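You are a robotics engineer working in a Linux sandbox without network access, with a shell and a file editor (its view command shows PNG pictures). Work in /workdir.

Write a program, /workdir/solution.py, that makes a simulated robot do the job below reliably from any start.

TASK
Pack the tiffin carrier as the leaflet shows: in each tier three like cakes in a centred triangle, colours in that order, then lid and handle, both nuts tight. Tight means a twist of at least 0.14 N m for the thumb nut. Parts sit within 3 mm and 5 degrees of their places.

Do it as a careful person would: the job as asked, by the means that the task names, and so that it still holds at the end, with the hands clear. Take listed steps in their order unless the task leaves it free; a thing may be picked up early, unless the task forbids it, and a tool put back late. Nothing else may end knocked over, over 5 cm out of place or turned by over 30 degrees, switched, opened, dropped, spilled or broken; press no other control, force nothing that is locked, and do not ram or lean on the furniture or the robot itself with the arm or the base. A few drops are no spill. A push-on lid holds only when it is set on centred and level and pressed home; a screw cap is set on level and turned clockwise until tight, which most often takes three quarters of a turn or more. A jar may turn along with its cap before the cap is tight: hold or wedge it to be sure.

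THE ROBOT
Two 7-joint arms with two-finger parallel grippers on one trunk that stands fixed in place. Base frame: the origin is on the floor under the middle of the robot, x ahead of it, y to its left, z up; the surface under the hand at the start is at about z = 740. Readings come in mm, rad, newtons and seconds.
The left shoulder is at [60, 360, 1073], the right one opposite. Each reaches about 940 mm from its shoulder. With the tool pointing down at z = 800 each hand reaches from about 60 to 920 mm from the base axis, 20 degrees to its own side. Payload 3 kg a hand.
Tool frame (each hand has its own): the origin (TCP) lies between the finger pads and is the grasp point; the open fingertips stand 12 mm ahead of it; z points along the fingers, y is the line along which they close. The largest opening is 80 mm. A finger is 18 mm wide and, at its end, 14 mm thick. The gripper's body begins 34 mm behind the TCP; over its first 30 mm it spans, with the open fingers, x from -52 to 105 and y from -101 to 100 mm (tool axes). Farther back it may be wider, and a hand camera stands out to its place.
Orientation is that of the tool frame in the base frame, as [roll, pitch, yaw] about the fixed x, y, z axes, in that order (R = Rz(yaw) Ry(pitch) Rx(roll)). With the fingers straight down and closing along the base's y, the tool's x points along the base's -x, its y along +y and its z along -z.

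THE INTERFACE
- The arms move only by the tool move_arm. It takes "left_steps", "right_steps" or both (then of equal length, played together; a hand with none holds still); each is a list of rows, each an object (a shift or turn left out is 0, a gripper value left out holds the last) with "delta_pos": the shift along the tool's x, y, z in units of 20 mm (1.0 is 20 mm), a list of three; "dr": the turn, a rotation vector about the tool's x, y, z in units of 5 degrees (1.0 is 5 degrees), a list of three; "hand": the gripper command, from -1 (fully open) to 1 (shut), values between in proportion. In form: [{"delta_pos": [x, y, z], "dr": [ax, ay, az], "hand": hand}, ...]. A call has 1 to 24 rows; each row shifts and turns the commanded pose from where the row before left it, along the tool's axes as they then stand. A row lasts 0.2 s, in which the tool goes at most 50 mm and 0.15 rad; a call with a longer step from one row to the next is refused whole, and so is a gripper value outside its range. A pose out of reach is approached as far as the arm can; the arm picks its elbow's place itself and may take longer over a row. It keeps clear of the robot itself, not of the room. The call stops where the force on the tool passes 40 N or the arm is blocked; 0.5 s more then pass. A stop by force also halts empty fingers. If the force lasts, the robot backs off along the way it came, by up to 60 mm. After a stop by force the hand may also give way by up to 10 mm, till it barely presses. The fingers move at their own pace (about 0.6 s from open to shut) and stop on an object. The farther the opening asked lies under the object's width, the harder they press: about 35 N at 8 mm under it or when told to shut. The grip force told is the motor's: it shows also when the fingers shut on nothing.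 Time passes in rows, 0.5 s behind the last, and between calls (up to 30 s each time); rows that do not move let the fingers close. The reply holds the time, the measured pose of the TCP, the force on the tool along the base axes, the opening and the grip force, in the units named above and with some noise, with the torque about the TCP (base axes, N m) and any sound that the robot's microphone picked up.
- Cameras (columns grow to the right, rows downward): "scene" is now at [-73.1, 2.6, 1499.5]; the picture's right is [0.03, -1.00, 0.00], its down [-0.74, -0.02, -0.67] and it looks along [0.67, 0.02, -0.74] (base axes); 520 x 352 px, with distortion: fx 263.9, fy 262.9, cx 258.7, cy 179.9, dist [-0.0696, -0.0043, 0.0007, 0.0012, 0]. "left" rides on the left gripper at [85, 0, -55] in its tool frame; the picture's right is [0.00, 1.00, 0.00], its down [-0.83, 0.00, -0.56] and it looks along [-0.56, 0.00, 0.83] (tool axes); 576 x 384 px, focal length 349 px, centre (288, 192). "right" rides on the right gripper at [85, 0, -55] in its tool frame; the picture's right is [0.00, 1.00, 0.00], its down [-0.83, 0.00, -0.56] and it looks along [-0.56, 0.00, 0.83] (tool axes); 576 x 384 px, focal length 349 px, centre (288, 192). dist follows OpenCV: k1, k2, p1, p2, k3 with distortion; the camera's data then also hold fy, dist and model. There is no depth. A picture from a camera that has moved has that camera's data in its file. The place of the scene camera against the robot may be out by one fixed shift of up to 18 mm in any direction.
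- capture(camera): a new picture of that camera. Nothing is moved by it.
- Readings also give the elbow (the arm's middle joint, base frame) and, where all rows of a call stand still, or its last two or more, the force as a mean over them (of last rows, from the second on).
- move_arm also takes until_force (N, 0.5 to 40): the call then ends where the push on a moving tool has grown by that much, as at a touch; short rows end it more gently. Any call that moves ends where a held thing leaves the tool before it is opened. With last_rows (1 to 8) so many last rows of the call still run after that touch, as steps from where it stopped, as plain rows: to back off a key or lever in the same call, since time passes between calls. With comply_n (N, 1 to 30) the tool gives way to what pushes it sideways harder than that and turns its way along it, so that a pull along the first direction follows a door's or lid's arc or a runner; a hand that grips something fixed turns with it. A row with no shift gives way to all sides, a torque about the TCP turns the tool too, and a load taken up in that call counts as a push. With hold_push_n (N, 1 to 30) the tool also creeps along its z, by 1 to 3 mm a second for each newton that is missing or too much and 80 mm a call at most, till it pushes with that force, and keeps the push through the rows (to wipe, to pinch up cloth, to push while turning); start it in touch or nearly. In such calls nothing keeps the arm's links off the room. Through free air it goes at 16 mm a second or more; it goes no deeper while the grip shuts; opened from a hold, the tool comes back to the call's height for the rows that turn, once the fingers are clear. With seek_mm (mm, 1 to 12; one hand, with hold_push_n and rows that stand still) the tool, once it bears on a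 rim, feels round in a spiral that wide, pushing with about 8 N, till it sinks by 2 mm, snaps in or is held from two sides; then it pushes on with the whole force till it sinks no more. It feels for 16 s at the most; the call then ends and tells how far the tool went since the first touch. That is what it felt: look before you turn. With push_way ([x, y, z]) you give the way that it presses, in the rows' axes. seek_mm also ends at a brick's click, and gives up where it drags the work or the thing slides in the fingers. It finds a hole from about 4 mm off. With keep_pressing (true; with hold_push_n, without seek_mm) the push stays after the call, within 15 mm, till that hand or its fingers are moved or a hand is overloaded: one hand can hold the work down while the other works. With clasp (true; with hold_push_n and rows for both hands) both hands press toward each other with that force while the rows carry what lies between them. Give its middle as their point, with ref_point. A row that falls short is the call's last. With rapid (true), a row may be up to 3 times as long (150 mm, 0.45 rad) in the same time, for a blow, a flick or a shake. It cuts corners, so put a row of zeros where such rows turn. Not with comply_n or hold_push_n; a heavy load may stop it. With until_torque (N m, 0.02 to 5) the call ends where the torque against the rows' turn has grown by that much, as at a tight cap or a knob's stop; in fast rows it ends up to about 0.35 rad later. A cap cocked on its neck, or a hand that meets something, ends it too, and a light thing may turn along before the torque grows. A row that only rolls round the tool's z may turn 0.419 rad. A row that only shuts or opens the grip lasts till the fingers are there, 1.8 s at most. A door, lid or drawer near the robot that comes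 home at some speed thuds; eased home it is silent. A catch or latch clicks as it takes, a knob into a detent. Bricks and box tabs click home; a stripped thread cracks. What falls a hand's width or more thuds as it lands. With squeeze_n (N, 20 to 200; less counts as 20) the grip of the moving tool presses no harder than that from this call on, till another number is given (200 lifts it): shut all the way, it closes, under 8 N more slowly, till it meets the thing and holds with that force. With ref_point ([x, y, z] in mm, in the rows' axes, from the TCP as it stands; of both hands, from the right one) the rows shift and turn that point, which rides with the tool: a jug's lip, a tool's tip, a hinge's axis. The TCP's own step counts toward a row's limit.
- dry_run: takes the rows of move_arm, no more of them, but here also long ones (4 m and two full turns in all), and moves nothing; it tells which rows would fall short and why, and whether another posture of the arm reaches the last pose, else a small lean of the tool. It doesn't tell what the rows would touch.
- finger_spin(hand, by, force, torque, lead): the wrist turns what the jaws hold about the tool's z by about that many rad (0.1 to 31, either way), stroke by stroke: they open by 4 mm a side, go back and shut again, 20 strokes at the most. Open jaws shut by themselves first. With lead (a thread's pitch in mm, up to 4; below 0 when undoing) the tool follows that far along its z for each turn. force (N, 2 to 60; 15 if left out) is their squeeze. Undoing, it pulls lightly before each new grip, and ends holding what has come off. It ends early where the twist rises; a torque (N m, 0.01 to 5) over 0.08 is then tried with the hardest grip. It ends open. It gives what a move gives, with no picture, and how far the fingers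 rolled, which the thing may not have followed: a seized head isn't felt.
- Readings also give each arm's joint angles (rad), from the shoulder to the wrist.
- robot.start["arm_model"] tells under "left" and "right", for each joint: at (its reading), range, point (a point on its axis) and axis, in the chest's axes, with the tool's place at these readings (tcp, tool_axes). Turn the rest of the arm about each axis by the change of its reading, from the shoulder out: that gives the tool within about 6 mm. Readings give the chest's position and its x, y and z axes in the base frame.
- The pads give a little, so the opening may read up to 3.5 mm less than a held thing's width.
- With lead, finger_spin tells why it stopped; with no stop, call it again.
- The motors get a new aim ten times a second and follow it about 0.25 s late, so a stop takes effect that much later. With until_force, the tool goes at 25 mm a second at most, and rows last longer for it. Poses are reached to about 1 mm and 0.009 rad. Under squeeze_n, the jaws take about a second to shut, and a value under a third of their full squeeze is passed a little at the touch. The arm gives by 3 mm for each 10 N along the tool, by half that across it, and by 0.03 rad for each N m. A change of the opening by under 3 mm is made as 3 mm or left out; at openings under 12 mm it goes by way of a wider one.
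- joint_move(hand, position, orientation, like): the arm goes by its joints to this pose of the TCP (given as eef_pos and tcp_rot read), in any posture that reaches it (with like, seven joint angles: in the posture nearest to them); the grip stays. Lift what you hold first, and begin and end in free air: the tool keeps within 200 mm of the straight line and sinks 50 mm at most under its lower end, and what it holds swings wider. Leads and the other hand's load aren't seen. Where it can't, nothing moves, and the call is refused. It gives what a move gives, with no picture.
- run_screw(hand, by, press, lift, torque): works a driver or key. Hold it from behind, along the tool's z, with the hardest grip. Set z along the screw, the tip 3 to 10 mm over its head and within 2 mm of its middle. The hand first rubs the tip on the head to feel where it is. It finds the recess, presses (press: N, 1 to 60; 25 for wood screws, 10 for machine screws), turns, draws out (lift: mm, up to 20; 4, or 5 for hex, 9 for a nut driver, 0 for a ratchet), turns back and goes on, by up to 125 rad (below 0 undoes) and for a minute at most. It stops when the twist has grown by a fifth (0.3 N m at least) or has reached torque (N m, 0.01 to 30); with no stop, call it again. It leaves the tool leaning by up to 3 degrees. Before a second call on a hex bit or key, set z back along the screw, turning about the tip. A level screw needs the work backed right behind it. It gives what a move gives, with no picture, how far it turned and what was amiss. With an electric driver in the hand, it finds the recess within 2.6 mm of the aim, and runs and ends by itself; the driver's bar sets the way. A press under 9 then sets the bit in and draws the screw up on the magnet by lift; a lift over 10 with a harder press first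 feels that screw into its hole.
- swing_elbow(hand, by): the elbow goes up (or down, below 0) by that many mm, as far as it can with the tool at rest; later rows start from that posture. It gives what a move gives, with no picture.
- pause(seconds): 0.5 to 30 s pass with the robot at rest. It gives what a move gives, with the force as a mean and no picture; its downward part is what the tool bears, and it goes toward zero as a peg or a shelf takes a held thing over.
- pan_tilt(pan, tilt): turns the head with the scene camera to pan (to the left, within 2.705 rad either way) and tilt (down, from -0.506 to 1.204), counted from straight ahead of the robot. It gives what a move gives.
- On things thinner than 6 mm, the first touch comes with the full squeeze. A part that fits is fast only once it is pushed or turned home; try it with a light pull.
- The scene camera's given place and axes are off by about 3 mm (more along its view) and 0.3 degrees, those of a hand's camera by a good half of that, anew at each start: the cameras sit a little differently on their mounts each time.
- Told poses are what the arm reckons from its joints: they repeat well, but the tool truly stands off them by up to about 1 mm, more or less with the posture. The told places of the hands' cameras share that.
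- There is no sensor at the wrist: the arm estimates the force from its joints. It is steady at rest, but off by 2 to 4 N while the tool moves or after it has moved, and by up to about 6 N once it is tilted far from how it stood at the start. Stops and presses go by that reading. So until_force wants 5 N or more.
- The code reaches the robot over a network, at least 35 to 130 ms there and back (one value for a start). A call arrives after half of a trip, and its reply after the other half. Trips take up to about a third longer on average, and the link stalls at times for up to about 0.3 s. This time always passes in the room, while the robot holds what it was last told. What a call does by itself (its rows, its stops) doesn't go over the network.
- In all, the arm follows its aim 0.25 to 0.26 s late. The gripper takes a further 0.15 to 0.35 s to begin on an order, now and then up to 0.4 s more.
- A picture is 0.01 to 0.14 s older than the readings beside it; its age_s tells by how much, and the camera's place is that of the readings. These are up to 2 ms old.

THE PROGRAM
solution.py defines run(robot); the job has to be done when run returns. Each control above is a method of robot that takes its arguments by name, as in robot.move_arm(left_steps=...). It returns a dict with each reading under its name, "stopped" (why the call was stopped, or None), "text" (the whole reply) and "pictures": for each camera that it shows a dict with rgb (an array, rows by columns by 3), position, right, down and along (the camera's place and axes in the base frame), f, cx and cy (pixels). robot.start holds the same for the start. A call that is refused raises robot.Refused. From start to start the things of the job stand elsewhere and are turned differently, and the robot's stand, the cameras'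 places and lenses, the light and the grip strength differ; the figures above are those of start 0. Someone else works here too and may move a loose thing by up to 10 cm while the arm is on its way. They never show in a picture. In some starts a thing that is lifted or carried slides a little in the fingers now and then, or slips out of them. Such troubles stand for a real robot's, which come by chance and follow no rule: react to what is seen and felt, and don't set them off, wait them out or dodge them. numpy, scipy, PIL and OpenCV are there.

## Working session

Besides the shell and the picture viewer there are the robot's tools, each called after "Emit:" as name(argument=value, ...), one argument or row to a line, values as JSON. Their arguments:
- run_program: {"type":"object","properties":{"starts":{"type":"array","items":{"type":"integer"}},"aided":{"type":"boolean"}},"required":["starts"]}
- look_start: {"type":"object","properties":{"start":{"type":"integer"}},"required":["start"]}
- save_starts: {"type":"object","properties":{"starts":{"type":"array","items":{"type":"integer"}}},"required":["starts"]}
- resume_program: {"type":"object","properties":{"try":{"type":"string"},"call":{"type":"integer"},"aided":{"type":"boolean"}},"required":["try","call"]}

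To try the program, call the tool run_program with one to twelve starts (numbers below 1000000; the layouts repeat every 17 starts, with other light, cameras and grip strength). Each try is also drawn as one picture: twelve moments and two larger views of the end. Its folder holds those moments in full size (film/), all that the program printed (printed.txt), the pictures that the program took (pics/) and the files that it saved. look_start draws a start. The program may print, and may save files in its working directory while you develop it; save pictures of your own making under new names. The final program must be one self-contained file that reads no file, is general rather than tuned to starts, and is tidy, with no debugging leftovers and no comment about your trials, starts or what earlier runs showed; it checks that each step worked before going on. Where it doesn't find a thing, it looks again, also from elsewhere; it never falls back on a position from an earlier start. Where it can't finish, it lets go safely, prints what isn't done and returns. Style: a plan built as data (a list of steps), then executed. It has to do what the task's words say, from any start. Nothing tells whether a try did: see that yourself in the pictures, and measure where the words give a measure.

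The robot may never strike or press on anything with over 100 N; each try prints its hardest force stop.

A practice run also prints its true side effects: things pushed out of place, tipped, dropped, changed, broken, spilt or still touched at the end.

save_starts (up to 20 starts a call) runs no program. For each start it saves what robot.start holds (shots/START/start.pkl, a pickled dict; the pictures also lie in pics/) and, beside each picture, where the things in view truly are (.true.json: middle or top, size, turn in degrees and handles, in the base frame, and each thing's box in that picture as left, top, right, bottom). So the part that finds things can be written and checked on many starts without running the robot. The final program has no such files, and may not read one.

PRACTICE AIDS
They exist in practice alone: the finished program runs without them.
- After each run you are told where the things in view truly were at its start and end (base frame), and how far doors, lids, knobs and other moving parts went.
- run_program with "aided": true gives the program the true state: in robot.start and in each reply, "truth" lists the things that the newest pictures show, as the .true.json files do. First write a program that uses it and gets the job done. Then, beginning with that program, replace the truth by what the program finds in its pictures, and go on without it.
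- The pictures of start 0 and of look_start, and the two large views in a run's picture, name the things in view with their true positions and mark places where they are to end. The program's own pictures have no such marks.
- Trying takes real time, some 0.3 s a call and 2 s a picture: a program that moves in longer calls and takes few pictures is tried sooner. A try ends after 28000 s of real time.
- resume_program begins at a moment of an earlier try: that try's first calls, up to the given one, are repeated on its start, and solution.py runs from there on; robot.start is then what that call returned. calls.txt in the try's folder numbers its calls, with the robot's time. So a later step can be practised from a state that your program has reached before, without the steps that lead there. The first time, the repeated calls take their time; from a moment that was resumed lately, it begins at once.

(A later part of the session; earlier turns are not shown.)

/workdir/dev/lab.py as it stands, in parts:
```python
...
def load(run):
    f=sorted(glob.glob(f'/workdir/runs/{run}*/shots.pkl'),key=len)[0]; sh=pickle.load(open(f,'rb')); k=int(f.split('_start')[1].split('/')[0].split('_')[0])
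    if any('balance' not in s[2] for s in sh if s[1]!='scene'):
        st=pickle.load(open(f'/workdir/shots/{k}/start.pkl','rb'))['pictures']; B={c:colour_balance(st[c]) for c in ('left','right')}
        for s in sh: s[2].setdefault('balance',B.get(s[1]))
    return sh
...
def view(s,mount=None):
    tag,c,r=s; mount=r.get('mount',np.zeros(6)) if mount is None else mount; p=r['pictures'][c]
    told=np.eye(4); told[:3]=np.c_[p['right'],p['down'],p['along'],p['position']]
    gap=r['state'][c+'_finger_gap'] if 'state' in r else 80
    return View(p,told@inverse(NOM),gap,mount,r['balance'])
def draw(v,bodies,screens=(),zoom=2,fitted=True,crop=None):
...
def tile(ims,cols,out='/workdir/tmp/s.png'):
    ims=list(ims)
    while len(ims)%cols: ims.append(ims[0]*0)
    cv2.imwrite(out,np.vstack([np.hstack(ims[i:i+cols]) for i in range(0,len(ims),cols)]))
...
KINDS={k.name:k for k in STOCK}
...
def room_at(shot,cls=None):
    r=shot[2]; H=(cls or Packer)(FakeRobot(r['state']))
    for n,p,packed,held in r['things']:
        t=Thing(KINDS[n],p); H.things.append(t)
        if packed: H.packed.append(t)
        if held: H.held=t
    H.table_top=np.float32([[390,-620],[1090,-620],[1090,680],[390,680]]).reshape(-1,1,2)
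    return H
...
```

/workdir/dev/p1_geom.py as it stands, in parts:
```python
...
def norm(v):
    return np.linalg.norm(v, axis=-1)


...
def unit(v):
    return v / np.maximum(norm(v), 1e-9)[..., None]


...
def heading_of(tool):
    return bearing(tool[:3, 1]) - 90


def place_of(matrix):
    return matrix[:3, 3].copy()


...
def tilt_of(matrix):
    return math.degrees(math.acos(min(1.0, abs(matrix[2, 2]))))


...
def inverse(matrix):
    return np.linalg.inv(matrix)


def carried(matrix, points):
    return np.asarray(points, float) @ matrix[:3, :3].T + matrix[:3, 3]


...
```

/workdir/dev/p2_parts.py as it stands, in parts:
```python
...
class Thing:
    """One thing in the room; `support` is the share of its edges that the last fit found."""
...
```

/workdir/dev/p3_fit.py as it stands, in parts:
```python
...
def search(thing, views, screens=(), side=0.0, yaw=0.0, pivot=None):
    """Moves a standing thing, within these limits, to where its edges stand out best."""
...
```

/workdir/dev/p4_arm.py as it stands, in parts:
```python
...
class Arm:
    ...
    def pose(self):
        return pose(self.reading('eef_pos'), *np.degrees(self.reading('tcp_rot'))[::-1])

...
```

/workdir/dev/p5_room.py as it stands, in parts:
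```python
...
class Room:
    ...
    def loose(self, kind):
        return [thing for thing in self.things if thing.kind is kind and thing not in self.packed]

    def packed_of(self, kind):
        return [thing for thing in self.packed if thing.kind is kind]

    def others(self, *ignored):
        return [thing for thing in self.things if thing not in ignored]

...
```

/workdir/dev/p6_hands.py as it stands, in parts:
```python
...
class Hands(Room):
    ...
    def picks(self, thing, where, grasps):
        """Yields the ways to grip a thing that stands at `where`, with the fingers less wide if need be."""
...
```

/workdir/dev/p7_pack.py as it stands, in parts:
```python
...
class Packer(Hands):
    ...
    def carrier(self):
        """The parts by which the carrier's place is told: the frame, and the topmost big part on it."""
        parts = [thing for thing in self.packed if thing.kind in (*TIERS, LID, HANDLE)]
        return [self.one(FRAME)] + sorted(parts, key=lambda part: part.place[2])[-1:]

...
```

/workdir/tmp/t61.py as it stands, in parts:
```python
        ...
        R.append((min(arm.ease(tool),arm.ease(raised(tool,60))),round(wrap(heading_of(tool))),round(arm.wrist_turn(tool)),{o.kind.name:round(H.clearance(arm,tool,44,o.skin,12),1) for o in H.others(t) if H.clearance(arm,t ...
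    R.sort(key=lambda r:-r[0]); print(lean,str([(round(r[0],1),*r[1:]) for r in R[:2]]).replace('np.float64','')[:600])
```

```bash
cd /workdir && awk '/^\[10[1-5]\]/{p=1} /^\[10[6-9]\]|^\[1[1-9][0-9]\]/{p=0} p' runs/045_start21/notes.txt | cut -c1-170; grep -E "^\[10[1-3]\]" runs/045_start21/log.txt | cut -c1-230; cat > tmp/t65.py <<'E'
exec(open('/workdir/dev/lab.py').read())
sh=load('045_start21')
for i in range(100,106):
    v=view(sh[i]); print(i,sh[i][1],place_of(v.tool),round(heading_of(v.tool)),round(tilt_of(v.tool)),[(t['name'][:8],t['centre'],t['yaw']) for t in sh[i][2]['truth'] if 'pandan' in t['name'] or ('tier' in t['name'] and t['centre'][2]>790)])
E
python3 tmp/t65.py
```

```text
[101] 945s l under gap 51.7 grip 0.0 Fz -1.2 green cake [721.41 121.01 739.34] yaw -0.0 in hand [ 9.17 -0.38 72.29] tilt 0.0 sup 0.98/284
        green cake [720.67 117.88 738.63] yaw -0.0 in hand [ 6.33 -1.66 73.35] tilt 0.0 sup 0.97/112
[101] 955s l taken gap 32.8 grip 1.2 Fz -0.4 green cake [720.67 117.88 740.  ] yaw -0.0 in hand [ 1.94  0.54 22.53] tilt 0.0 sup 0.98/284
        26.53
[102] 961s l sight gap 32.8 grip 0.8 Fz -1.5 green cake [571.39  -1.36 938.2 ] yaw -63.1 in hand [ 1.94 -0.   22.53] tilt 0.2 sup 0.98/284
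        green cake [571.39  -1.36 938.04] yaw -63.1 in hand [ 1.96 -0.   22.69] tilt 0.2 sup 0.83/87
        green cake [571.4   -1.35 938.04] yaw -63.1 in hand [ 1.96 -0.   22.69] tilt 0.2 sup 0.83/87
[102] 961s l carrier gap 32.8 grip 0.8 Fz -1.5 frame [550.96 -14.3  740.61] yaw -52.8  tilt 0.1 sup 0.95/289
        pink tier [551.35 -14.6  790.39] yaw -52.9  tilt 0.1 sup 0.97/377
[103] 964s l sight gap 32.8 grip 1.3 Fz -0.7 green cake [571.33   0.95 849.14] yaw -63.1 in hand [ 1.96 -0.   22.69] tilt 0.2 sup 0.98/284
        green cake [571.33   0.95 849.05] yaw -63.1 in hand [ 1.97 -0.   22.78] tilt 0.2 sup 0.76/80
        green cake [571.34   0.96 849.06] yaw -63.1 in hand [ 1.98 -0.   22.77] tilt 0.2 sup 0.76/80
[103] 964s l carrier gap 32.8 grip 1.3 Fz -0.7 frame [550.52 -14.89 740.31] yaw -52.8  tilt 0.1 sup 0.82/152
        pink tier [551.07 -14.85 790.61] yaw -53.0 in hand [-16.29   0.37  83.95] tilt 0.2 sup 0.92/307
[103] 971s l seated gap 32.8 grip 1.1 Fz -0.2 [ 0.41 25.83  8.27]
[105] 985s l carrier gap 79.7 grip 0.0 Fz -0.1 frame [551.1  -14.64 740.82] yaw -52.8  tilt 0.1 sup 0.92/399
        pink tier [551.57 -14.74 790.76] yaw -53.0  tilt 0.2 sup 0.97/732
        green cake [554.65 -39.93 798.61] yaw -53.1  tilt 0.0 sup 0.95/232
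        green cake [527.22  -3.54 798.61] yaw -53.0  tilt 0.0 sup 0.86/206
        green cake [574.41   2.7  798.61] yaw -53.0  tilt 0.0 sup 0.88/210
[105] 985s l fill gap 79.7 grip 0.0 Fz -0.1 green cake
        [[22.0, -12.7, 7.8], [-23.6, -12.7, 7.8], [-0.2, 28.7, 7.8]]
        1
TROUBLE 997.6 no arm can pack the green cake
[101] 946.6 l move_arm n4   -> [720.7 119.1 790.3] h -80.0 t 7.0 F [ 0.2  0.3 -2. ] M [-0.08  0.    0.15] gap 51.7 grip 0.1  <left joints allow a turn about the tool's z of: [2.967, -3.665]> <stops so far: 2>
[101] 949.3 l move_arm n11  {'until_force': 8} -> [721.3 119.  763.4] h -80.0 t 7.0 F [-0.5 -0.7 -0.7] M [ 0.2  -0.12  0.18] gap 51.7 grip 0.1  <left joints allow a turn about the tool's z of: [2.967, -3.665]> <stops so far: 2>
[101] 950.3 l move_arm n2   -> [720.  118.6 762.5] h -80.0 t 7.0 F [ 0.1 -0.5 -0.7] M [ 0.23 -0.06  0.15] gap 51.7 grip 0.1  <left joints allow a turn about the tool's z of: [2.967, -3.665]> <stops so far: 2>
[101] 951.6 l move_arm n2 [35.2]  -> [720.  118.6 762.6] h -80.0 t 7.0 F [ 0.  -0.7 -0.7] M [ 0.24 -0.06  0.16] gap 35.6 grip 0.1  <left joints allow a turn about the tool's z of: [2.967, -3.665]> <stops so far: 2>
[101] 953.0 l move_arm n2 [32.8]  -> [720.  118.6 762.6] h -80.0 t 7.0 F [ 0.2 -0.6 -0.5] M [ 0.24 -0.04  0.16] gap 32.8 grip 1.2 stopped in row 2 (left hand): the held thing left the tool; the commanded pose is now the measured o
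[101] 954.2 l pause n0  {'seconds': 0.6} -> [720.  118.6 762.6] h -80.0 t 7.0 F [-0.1 -0.5 -0.6] M [ 0.22 -0.06  0.15] gap 32.8 grip 0.5  <stops so far: 2>
[101] 955.3 l pause n0  {'seconds': 0.6} -> [720.  118.6 762.6] h -80.0 t 7.0 F [ 0.1 -0.5 -0.4] M [ 0.23 -0.04  0.16] gap 32.8 grip 1.2  <stops so far: 2>
[101] 956.7 l move_arm n4   -> [719.8 118.8 788.1] h -80.0 t 7.0 F [ 0.4 -0.6 -1.4] M [0.29 0.13 0.1 ] gap 32.8 grip 0.8  <left joints allow a turn about the tool's z of: [2.967, -3.665]> <stops so far: 2>
[101] 957.9 l move_arm n3   -> [719.6 118.8 819.3] h -80.0 t 7.0 F [-1.2 -1.1 -0.3] M [ 0.21 -0.2   0.1 ] gap 32.8 grip 1.0  <left joints allow a turn about the tool's z of: [2.094, -3.665]> <stops so far: 2>
[101] 960.7 l move_arm n11   -> [572.   -0.8 960.8] h -143.1 t 7.0 F [-1.9  0.4 -1.5] M [ 0.19 -0.27  0.06] gap 32.8 grip 0.8  <left joints allow a turn about the tool's z of: [1.396, -4.538]> <stops so far: 2>
[102] 962.1 l move_arm n3   -> [572.7   1.4 947.7] h -143.0 t 6.8 F [-2.6  0.  -0.2] M [ 0.14 -0.3   0.15] gap 32.8 grip 0.8  <left joints allow a turn about the tool's z of: [1.396, -4.538]> <stops so far: 2>
[102] 964.1 l move_arm n7   -> [572.    1.5 871.9] h -143.1 t 7.1 F [ 0.3  0.5 -0.7] M [0.11 0.1  0.16] gap 32.8 grip 1.3  <left joints allow a turn about the tool's z of: [1.396, -4.538]> <stops so far: 2>
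[103] 966.4 l move_arm n7   -> [573.2   1.5 827.6] h -143.0 t 7.1 F [-0.2 -1.2  0.2] M [ 0.06 -0.01  0.04] gap 32.8 grip 0.9  <left joints allow a turn about the tool's z of: [2.269, -4.538]> <stops so far: 2>
[103] 967.3 l move_arm n2   -> [573.3   1.4 827.6] h -143.0 t 6.8 F [-0.7 -1.2  0.8] M [ 0.05 -0.04  0.02] gap 32.8 grip 0.9  <left joints allow a turn about the tool's z of: [2.269, -4.538]> <stops so far: 2>
[103] 968.3 l move_arm n2   -> [571.6   0.9 827.3] h -143.0 t 7.1 F [-0.7 -1.3  1. ] M [ 0.09 -0.04  0.01] gap 32.8 grip 1.0  <left joints allow a turn about the tool's z of: [2.269, -4.538]> <stops so far: 2>
[103] 969.3 l move_arm n2   -> [572.9   1.4 827.6] h -143.0 t 6.8 F [ 0.7 -1.3  1.8] M [0.23 0.   0.14] gap 32.8 grip 1.1  <left joints allow a turn about the tool's z of: [2.269, -4.538]> <stops so far: 2>
[103] 970.2 l move_arm n2   -> [572.6   1.9 821.6] h -143.0 t 7.1 F [ 0.1 -0.5  0.3] M [0.09 0.01 0.25] gap 32.8 grip 0.4  <left joints allow a turn about the tool's z of: [2.269, -4.538]> <stops so far: 2>
[103] 971.2 l move_arm n2   -> [572.6   0.9 821.8] h -143.0 t 7.1 F [-0.3 -0.5 -0.2] M [0.08 0.04 0.19] gap 32.8 grip 1.1  <left joints allow a turn about the tool's z of: [2.269, -4.538]> <stops so far: 2>
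[103] 972.5 l move_arm n2 [41.0]  -> [572.6   0.9 821.8] h -143.0 t 7.1 F [-0.4 -0.4  0. ] M [0.07 0.03 0.19] gap 40.9 grip 0.0  <left joints allow a turn about the tool's z of: [2.269, -4.538]> <stops so far: 2>
[103] 974.1 l move_arm n5   -> [572.2   0.6 867. ] h -143.0 t 7.1 F [ 0.  -1.3 -0.4] M [ 0.18 -0.1   0.1 ] gap 40.9 grip 0.0  <left joints allow a turn about the tool's z of: [2.269, -4.538]> <stops so far: 2>
[103] 975.1 l move_arm n2   -> [572.    0.8 896.8] h -143.0 t 7.1 F [-0.3 -0.6 -0.1] M [0.14 0.   0.05] gap 40.9 grip 0.0  <left joints allow a turn about the tool's z of: [1.396, -4.538]> <stops so far: 2>
[103] 979.9 l move_arm n21   -> [559.5 -19.7 997.1] h -27.3 t 22.3 F [-2.4  0.4 -0.2] M [ 0.1  -0.12 -0.02] gap 40.9 grip 0.0  <left joints allow a turn about the tool's z of: [3.665, -2.443]> <stops so far: 2>
[103] 981.2 l move_arm n2 [80.0]  -> [559.7 -19.6 997.3] h -27.3 t 22.3 F [-1.3  0.1 -0.4] M [ 0.08  0.01 -0.02] gap 79.7 grip 0.1  <left joints allow a turn about the tool's z of: [3.665, -2.443]> <stops so far: 2>
100 left [724.58 121.67 875.25] 10 18 [('tiffin t', [550.0, -17.0, 813.0], -53.0), ('pandan c', [526.0, -6.0, 809.0], 83.0), ('pandan c', [720.0, 119.0, 751.0], -40.0), ('pandan c', [554.0, -42.0, 809.0], 22.0)]
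101 left [722.45 121.73 812.23] -80 7 [('tiffin t', [550.0, -17.0, 813.0], -53.0), ('pandan c', [526.0, -6.0, 809.0], 83.0), ('pandan c', [720.0, 119.0, 751.0], -40.0), ('pandan c', [554.0, -42.0, 809.0], 22.0)]
102 left [572.65  -0.13 960.62] -143 7 [('tiffin t', [550.0, -17.0, 813.0], -53.0), ('pandan c', [526.0, -6.0, 809.0], 83.0), ('pandan c', [573.0, -1.0, 950.0], -103.0), ('pandan c', [554.0, -42.0, 809.0], 22.0)]
103 left [572.64   2.01 871.62] -143 7 [('tiffin t', [550.0, -17.0, 813.0], -53.0), ('pandan c', [526.0, -6.0, 809.0], 83.0), ('pandan c', [573.0, 1.0, 861.0], -103.0), ('pandan c', [554.0, -42.0, 809.0], 22.0)]
104 left [560.46 -19.19 996.83] -27 22 [('tiffin t', [550.0, -17.0, 813.0], -53.0), ('pandan c', [526.0, -6.0, 809.0], 83.0), ('pandan c', [574.0, 1.0, 809.0], -103.0), ('pandan c', [554.0, -42.0, 809.0], 22.0)]
105 left [547.36 -22.76 997.15] -118 22 [('tiffin t', [550.0, -17.0, 813.0], -53.0), ('pandan c', [526.0, -6.0, 809.0], 83.0), ('pandan c', [574.0, 1.0, 809.0], -103.0), ('pandan c', [554.0, -42.0, 809.0], 22.0)]
```

```bash
cd /workdir && cat > tmp/t66.py <<'E'
exec(open('/workdir/dev/lab.py').read())
sh=load('045_start21'); ims=[]
for i,p in ((100,(721.41,121.01,739.34)),(101,(721.41,121.01,739.34)),(101,(720.67,117.88,738.63)),(102,(571.39,-1.36,938.04))):
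    v=view(sh[i]); t=Thing(PANDAN,pose(p)); ims.append(draw(v,[t],zoom=3,crop=420))
tile(ims,4)
E
python3 tmp/t66.py
```

```text
(no output)
```

View /workdir/tmp/s.png

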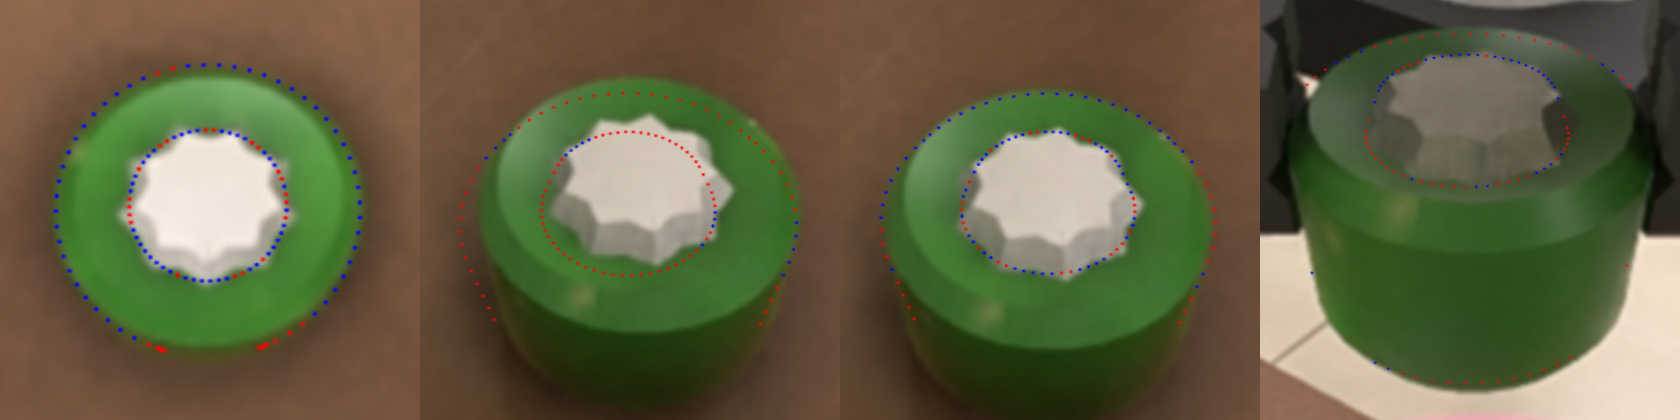

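```bash
cd /workdir && python3 - <<'E'
import json,glob
S={}
for k in range(17):
    for f in glob.glob(f'/workdir/shots/{k}/pics/*scene*.true.json'):
        d=json.load(open(f)); d=d if isinstance(d,list) else d.get('things',d)
        print(k,[(t['name'][:6],t['size']) for t in d if 'cake' in t['name'] or 'kueh' in t['name'] or 'apam' in t['name'] or 'ang' in t['name']])
    if k>3: break
E
cat > tmp/t67.py <<'E'
exec(open('/workdir/dev/lab.py').read())
import re
D=[]
for run in sorted(glob.glob('/workdir/runs/04[45]_*')):
    N=open(run+'/notes.txt').read(); sh=load(run.split('/')[-1])
    for m in re.finditer(r'\[(\d+)\] \S+ (.) taken .* (\w+ cake) \[(.*?)\]',N):
        i=int(m[1]); kind=KINDS[m[3]]; used=np.array(m[4].split(),float)
        if i+5>=len(sh) or not any(h and n==m[3] for n,p,pk,h in sh[i+1][2]['things']) or not any(h and n==m[3] for n,p,pk,h in sh[i+2][2]['things']): continue
        if sh[i+2][2]['state'][sh[i+2][1]+'_eef_pos'][2]>945+50: continue
        f=re.search(r'\[%d\] \S+ . fill .* %s\n\s+(\[.*\])'%(i+4,m[3]),N)
        if not f: continue
        H=room_at(sh[i+2]); tier=H.carrier()[-1]; P=np.array(eval(f[1])); loc=carried(inverse(tier.pose),H.held.place); p=min(P,key=lambda p:norm((p-loc)[:2])); s=min(TRIANGLE,key=lambda s:norm((p-s)[:2]))
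        vt=view(sh[i+2]).tool; ax=unit(vt[:3,0]*(1,1,0)); ay=vt[:3,1]; e=tier.pose[:3,:3]@((p-s)*(1,1,0))
        H=room_at(sh[i]); t=min(H.loose(kind)+H.packed_of(kind),key=lambda t:norm(t.place-used))
        D.append((run[-11:],i,m[2],kind.name,e@ax,e@ay,used,t.pose.copy(),view(sh[i-1]),view(sh[i]),[(o.kind.name,o.pose) for o in H.others(t)]))
        for v in D[-1][8:10]: v.rgb=v.rgb.astype(np.float16)
pickle.dump(D,open('/workdir/tmp/picks.pkl','wb')); print(len(D))
for d in D: print(d[:4],'%.1f %.1f'%d[4:6])
E
python3 tmp/t67.py | awk '{printf "%s | ", $0; if(NR%2==0) print ""}'
```

```text
0 [('ang ku', [37.0, 37.0, 22.0]), ('ang ku', [37.0, 37.0, 22.0]), ('ang ku', [37.0, 37.0, 22.0]), ('pandan', [37.0, 37.0, 23.0]), ('pandan', [37.0, 37.0, 23.0]), ('pandan', [37.0, 37.0, 23.0]), ('apam c', [37.0, 37.0, 26.0]), ('apam c', [37.0, 37.0, 26.0]), ('apam c', [37.0, 37.0, 26.0])]
1 [('ang ku', [37.0, 37.0, 22.0]), ('ang ku', [37.0, 37.0, 22.0]), ('ang ku', [37.0, 37.0, 22.0]), ('pandan', [37.0, 37.0, 23.0]), ('pandan', [37.0, 37.0, 23.0]), ('pandan', [37.0, 37.0, 23.0]), ('apam c', [37.0, 37.0, 26.0]), ('apam c', [37.0, 37.0, 26.0]), ('apam c', [37.0, 37.0, 26.0])]
2 [('ang ku', [37.0, 37.0, 22.0]), ('ang ku', [37.0, 37.0, 22.0]), ('ang ku', [37.0, 37.0, 22.0]), ('pandan', [37.0, 37.0, 23.0]), ('pandan', [37.0, 37.0, 23.0]), ('pandan', [37.0, 37.0, 23.0]), ('apam c', [37.0, 37.0, 26.0]), ('apam c', [37.0, 37.0, 26.0]), ('apam c', [37.0, 37.0, 26.0])]
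3 [('ang ku', [37.0, 37.0, 22.0]), ('ang ku', [37.0, 37.0, 22.0]), ('ang ku', [37.0, 37.0, 22.0]), ('pandan', [37.0, 37.0, 23.0]), ('pandan', [37.0, 37.0, 23.0]), ('pandan', [37.0, 37.0, 23.0]), ('apam c', [37.0, 37.0, 26.0]), ('apam c', [37.0, 37.0, 26.0]), ('apam c', [37.0, 37.0, 26.0])]
4 [('ang ku', [37.0, 37.0, 22.0]), ('ang ku', [37.0, 37.0, 22.0]), ('ang ku', [37.0, 37.0, 22.0]), ('pandan', [37.0, 37.0, 23.0]), ('pandan', [37.0, 37.0, 23.0]), ('apam c', [37.0, 37.0, 26.0]), ('apam c', [37.0, 37.0, 26.0]), ('apam c', [37.0, 37.0, 26.0])]
50 | ('044_start19', 32, 'r', 'red cake') -0.5 0.1 | 
('044_start19', 38, 'r', 'red cake') -0.9 0.2 | ('044_start19', 48, 'r', 'red cake') 1.4 0.7 | 
('044_start19', 62, 'r', 'green cake') -0.5 0.3 | ('044_start19', 68, 'r', 'green cake') -0.9 -0.5 | 
('044_start19', 74, 'r', 'green cake') 0.4 -1.0 | ('044_start19', 88, 'r', 'yellow cake') 0.2 -0.5 | 
('044_start19', 94, 'r', 'yellow cake') -0.4 0.3 | ('044_start19', 100, 'r', 'yellow cake') 0.3 -0.6 | 
('044_start22', 27, 'l', 'red cake') 0.6 1.6 | ('044_start22', 33, 'r', 'red cake') -0.8 -0.3 | 
('044_start22', 39, 'l', 'red cake') -0.4 0.6 | ('044_start22', 53, 'r', 'green cake') 0.6 0.3 | 
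('044_start22', 59, 'r', 'green cake') -0.3 0.2 | ('044_start22', 67, 'l', 'green cake') 0.4 0.3 | 
('044_start22', 81, 'r', 'yellow cake') -0.1 0.2 | ('044_start22', 87, 'r', 'yellow cake') -0.6 0.0 | 
('044_start22', 93, 'l', 'yellow cake') -0.7 1.0 | ('044_start29', 32, 'r', 'red cake') -0.4 -0.6 | 
('044_start29', 38, 'r', 'red cake') -0.4 -0.7 | ('044_start29', 46, 'r', 'red cake') -0.5 0.2 | 
('044_start29', 60, 'r', 'green cake') 0.8 -0.5 | ('044_start29', 66, 'r', 'green cake') -1.0 0.3 | 
('044_start29', 72, 'r', 'green cake') -1.1 0.5 | ('044_start29', 86, 'r', 'yellow cake') 0.2 -0.0 | 
('044_start29', 92, 'r', 'yellow cake') 0.0 -1.2 | ('044_start29', 98, 'r', 'yellow cake') 0.8 -0.1 | 
('045_start21', 57, 'l', 'red cake') 0.8 0.2 | ('045_start21', 65, 'r', 'red cake') -0.6 -0.0 | 
('045_start21', 73, 'r', 'red cake') 1.2 -0.6 | ('045_start21', 87, 'r', 'green cake') -0.4 0.1 | 
('045_start21', 93, 'r', 'green cake') -0.8 -0.7 | ('045_start21', 101, 'l', 'green cake') 2.7 -0.2 | 
('045_start41', 30, 'r', 'red cake') 0.4 0.1 | ('045_start41', 36, 'r', 'red cake') -0.2 0.8 | 
('045_start41', 42, 'r', 'red cake') -0.7 -0.1 | ('045_start41', 56, 'r', 'green cake') 1.3 -0.3 | 
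('045_start41', 62, 'r', 'green cake') -0.6 0.4 | ('045_start41', 68, 'r', 'green cake') 0.8 0.4 | 
('045_start41', 97, 'r', 'yellow cake') 1.3 -0.1 | ('045_start41', 103, 'r', 'yellow cake') 1.3 0.1 | 
('045_start41', 112, 'r', 'yellow cake') 0.4 0.2 | ('045_start46', 34, 'r', 'red cake') 0.3 0.4 | 
('045_start46', 40, 'r', 'red cake') 0.2 -0.2 | ('045_start46', 48, 'r', 'red cake') 0.2 0.4 | 
('045_start46', 62, 'r', 'green cake') 0.6 -0.2 | ('045_start46', 68, 'r', 'green cake') -0.2 0.1 | 
('045_start46', 74, 'r', 'green cake') 0.9 0.6 | ('045_start46', 88, 'l', 'yellow cake') 0.2 1.0 | 
('045_start46', 94, 'r', 'yellow cake') 2.1 0.3 | 
```

```bash
cd /workdir && cat > tmp/t68.py <<'E'
exec(open('/workdir/dev/lab.py').read())
import __main__
D=pickle.load(open('/workdir/tmp/picks.pkl','rb'))
def est(d,mode):
    run,i,c,name,ex,ey,used,p0,v0,v1,others=d; screens=[Thing(KINDS[n],p) for n,p in others]
    for v in (v0,v1): v.rgb=v.rgb.astype(np.float32)
    f=Thing(KINDS[name],p0); z=used[2]
    if mode=='locate': return f.place
    f.pose[2,3]=z; search(f,[v1],screens,side=5)
    if mode=='hover': fit({f:STANDING},[v1],screens)
    if mode=='hoverfix': fit({f:CAKE_SET},[v1],screens)
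    if mode.startswith('joint'):
        _,h,s=mode.split(); fit({f:CAKE_SET},[v1],screens); fit({f:(3,float(h),.1,1)},[v1,v0],screens,view_spread=float(s))
    return f.place
if __name__=='__main__':
  R={}
  for mode in ('locate','hover','hoverfix','joint 0.02 0.3','joint 2 0.3','joint 2 0.1','joint 0.02 1'):
    E=np.array([d[4]-(est(d,mode)-d[6])[:2]@unit(d[9].tool[:2,0]) for d in D]); K=np.array([d[3] for d in D]); R[mode]=E
    print('%-16s'%mode,'rms %.2f max %.2f'%(np.sqrt((E**2).mean()),np.abs(E).max()),[(k[:3],round(E[K==k].mean(),2),round(E[K==k].std(),2)) for k in sorted(set(K))])
  for k in np.argsort(-np.abs(R['joint 2 0.3']))[:8]: print(D[k][:4],[round(R[m][k],1) for m in R])
E
python3 tmp/t68.py | sed 's/np.float64//g; s/np.str_//g'
```

```text
locate           rms 0.69 max 1.91 [('gre', (-0.13), (0.75)), ('red', (0.13), (0.5)), ('yel', (0.04), (0.79))]
hover            rms 1.02 max 2.82 [('gre', (0.59), (0.94)), ('red', (0.18), (0.71)), ('yel', (0.82), (0.86))]
hoverfix         rms 1.20 max 3.18 [('gre', (0.83), (1.07)), ('red', (0.67), (0.64)), ('yel', (0.86), (0.95))]
joint 0.02 0.3   rms 0.79 max 2.39 [('gre', (0.24), (0.8)), ('red', (0.28), (0.54)), ('yel', (0.41), (0.82))]
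joint 2 0.3      rms 0.74 max 1.91 [('gre', (-0.03), (0.72)), ('red', (-0.07), (0.7)), ('yel', (0.28), (0.74))]
joint 2 0.1      rms 0.70 max 1.87 [('gre', (-0.12), (0.73)), ('red', (-0.02), (0.6)), ('yel', (0.16), (0.74))]
joint 0.02 1     rms 0.78 max 2.20 [('gre', (0.14), (0.77)), ('red', (-0.03), (0.68)), ('yel', (0.44), (0.78))]
('045_start46', 94, 'r', 'yellow cake') [(1.9), (2.8), (3.2), (2.4), (1.9), (1.9), (2.2)]
('044_start19', 48, 'r', 'red cake') [(1.1), (1.3), (1.0), (1.1), (1.5), (1.3), (1.4)]
('045_start21', 73, 'r', 'red cake') [(0.7), (1.3), (1.0), (0.9), (1.3), (1.0), (1.2)]
('045_start41', 97, 'r', 'yellow cake') [(0.8), (1.8), (1.6), (1.2), (1.2), (1.0), (1.4)]
('045_start41', 103, 'r', 'yellow cake') [(1.2), (1.8), (2.0), (1.5), (1.2), (1.2), (1.4)]
('045_start41', 56, 'r', 'green cake') [(1.1), (1.9), (2.2), (1.6), (1.2), (1.2), (1.4)]
('044_start29', 72, 'r', 'green cake') [(-1.4), (-0.4), (-0.3), (-1.0), (-1.2), (-1.4), (-0.9)]
('044_start29', 66, 'r', 'green cake') [(-1.2), (-0.2), (0.1), (-0.7), (-1.0), (-1.1), (-0.8)]
```

```bash
cd /workdir && tail -42 solution.py; cat runs/050_start41/printed.txt | cut -c1-200 | head -60
```

```text
def run(robot):
    side = min(('left', 'right'), key=lambda c: robot.start[c + '_eef_pos'][2])
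    T = [robot.start['time']]
    def h(gap, dz=0): return {'hand': 1 - gap / 40, 'delta_pos': [0, 0, dz / 20]}
    def play(rows, **o): return robot.move_arm(**{side + '_steps': rows}, **o)
    def s(r):
        dt, T[0] = r['time'] - T[0], r['time']
        return '%.1f:%.1f/%.1f%s' % (dt, r[side + '_finger_gap'], r[side + '_grip_force'], '!' if r.get('stopped') else '')
    def series(name, start, rows, rest=6, **o):
        out = []
        for k in range(8):
            play([h(start), {}]); s(robot.pause(seconds=rest))
            out.append(s(play(rows, **o)) + ',' + s(robot.pause(seconds=0.5)).split(':')[1])
        print(name, '  '.join(out))
    series('moving', 41, [h(33.3, 0.3), h(33.3, -0.3)] * 3)
    series('ramp', 41, [h(g) for g in (38, 36, 35, 34, 33.3)] + [{}])
    series('ramp moving', 41, [h(g, d) for g, d in zip((39, 38, 37, 36, 35, 34, 33.3, 33.3), (0.3, -0.3) * 4)])
    series('squeeze', 41, [h(33.3), {}], squeeze_n=20)
    series('squeeze52', 52, [h(33.3), {}], squeeze_n=20)
    play([h(44), {}], squeeze_n=200)
    play([{'delta_pos': [0, 0, -1]}] * 4)
    series('air', 41, [h(33.3), {}], 0.5)
    series('air small', 35.2, [h(32.8), {}], 0.5)
    series('air 38', 38, [h(34), {}], 0.5)
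moving 1.9:33.5/1.8,33.5/1.8  1.3:32.8/2.4!,32.8/1.6  1.5:33.5/2.0!,33.5/1.9  1.2:32.9/2.4!,32.9/2.6  1.7:33.5/1.1!,33.5/1.6  1.4:32.9/2.5!,32.9/2.3  1.6:33.5/1.5!,33.5/1.8  1.4:32.8/2.1!,32.8/2.3
ramp 2.5:33.0/1.9!,33.0/1.9  2.0:33.5/1.4,33.5/1.5  1.9:33.3/1.1,33.3/1.1  2.2:33.0/1.9!,33.0/2.5  2.2:33.0/1.7!,33.0/2.2  2.1:33.0/1.7!,33.0/1.8  1.8:33.2/1.9!,33.2/1.7  2.0:33.0/2.2!,33.0/1.9
ramp moving 2.1:33.0/1.4!,33.0/1.9  2.0:32.8/2.2!,32.8/2.6  2.2:33.0/2.1!,33.0/1.7  2.1:33.0/2.5!,33.0/2.2  2.6:33.0/1.9!,33.0/2.3  2.0:32.3/2.7!,32.3/2.2  2.2:32.8/2.7!,32.8/2.2  2.0:33.0/2.1!,33.0/2
squeeze 1.4:32.3/2.8!,32.3/2.8  1.3:27.9/12.8!,33.7/1.3  1.3:34.6/0.1,34.6/0.1  1.3:31.9/2.1,31.8/2.4  1.3:34.9/0.1,34.9/0.1  1.1:34.9/0.0,34.9/0.1  1.1:34.9/0.0,34.9/0.1  1.1:34.9/0.0,34.9/0.1
squeeze52 1.6:33.3/1.5,33.3/1.2  1.6:34.4/0.0,34.4/0.1  1.8:34.4/0.0,34.4/0.2  1.7:34.4/0.0,34.4/0.1  1.6:34.4/0.1,34.4/0.0  1.6:34.6/0.1,34.6/0.1  2.0:31.8/1.9,31.8/1.9  1.8:33.0/0.9,33.0/0.7
air 1.2:33.0/0.1,33.0/0.0  1.2:33.0/0.1,33.0/0.0  1.2:33.0/0.2,33.0/0.0  1.2:33.0/0.1,33.0/0.1  1.1:33.0/0.1,33.0/0.0  1.3:33.0/0.1,33.0/0.1  1.3:33.0/0.0,33.0/0.0  1.1:33.0/0.0,33.0/0.1
air small 1.4:33.0/0.0,33.0/0.0  1.0:33.0/0.0,33.0/0.1  1.0:33.0/0.0,33.0/0.1  1.0:33.0/0.0,33.0/0.0  0.9:33.0/0.1,33.0/0.0  1.4:33.0/0.0,33.0/0.0  1.4:33.0/0.0,33.0/0.0  0.9:33.0/0.0,33.0/0.1
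air 38 1.1:34.2/0.1,34.2/0.0  1.2:34.2/0.0,34.2/0.1  1.4:34.2/0.1,34.2/0.1  1.4:34.2/0.1,34.2/0.1  1.4:34.2/0.1,34.2/0.0  1.5:34.2/0.0,34.2/0.0  1.4:34.2/0.0,34.2/0.1  1.3:34.2/0.0,34.2/0.0
```

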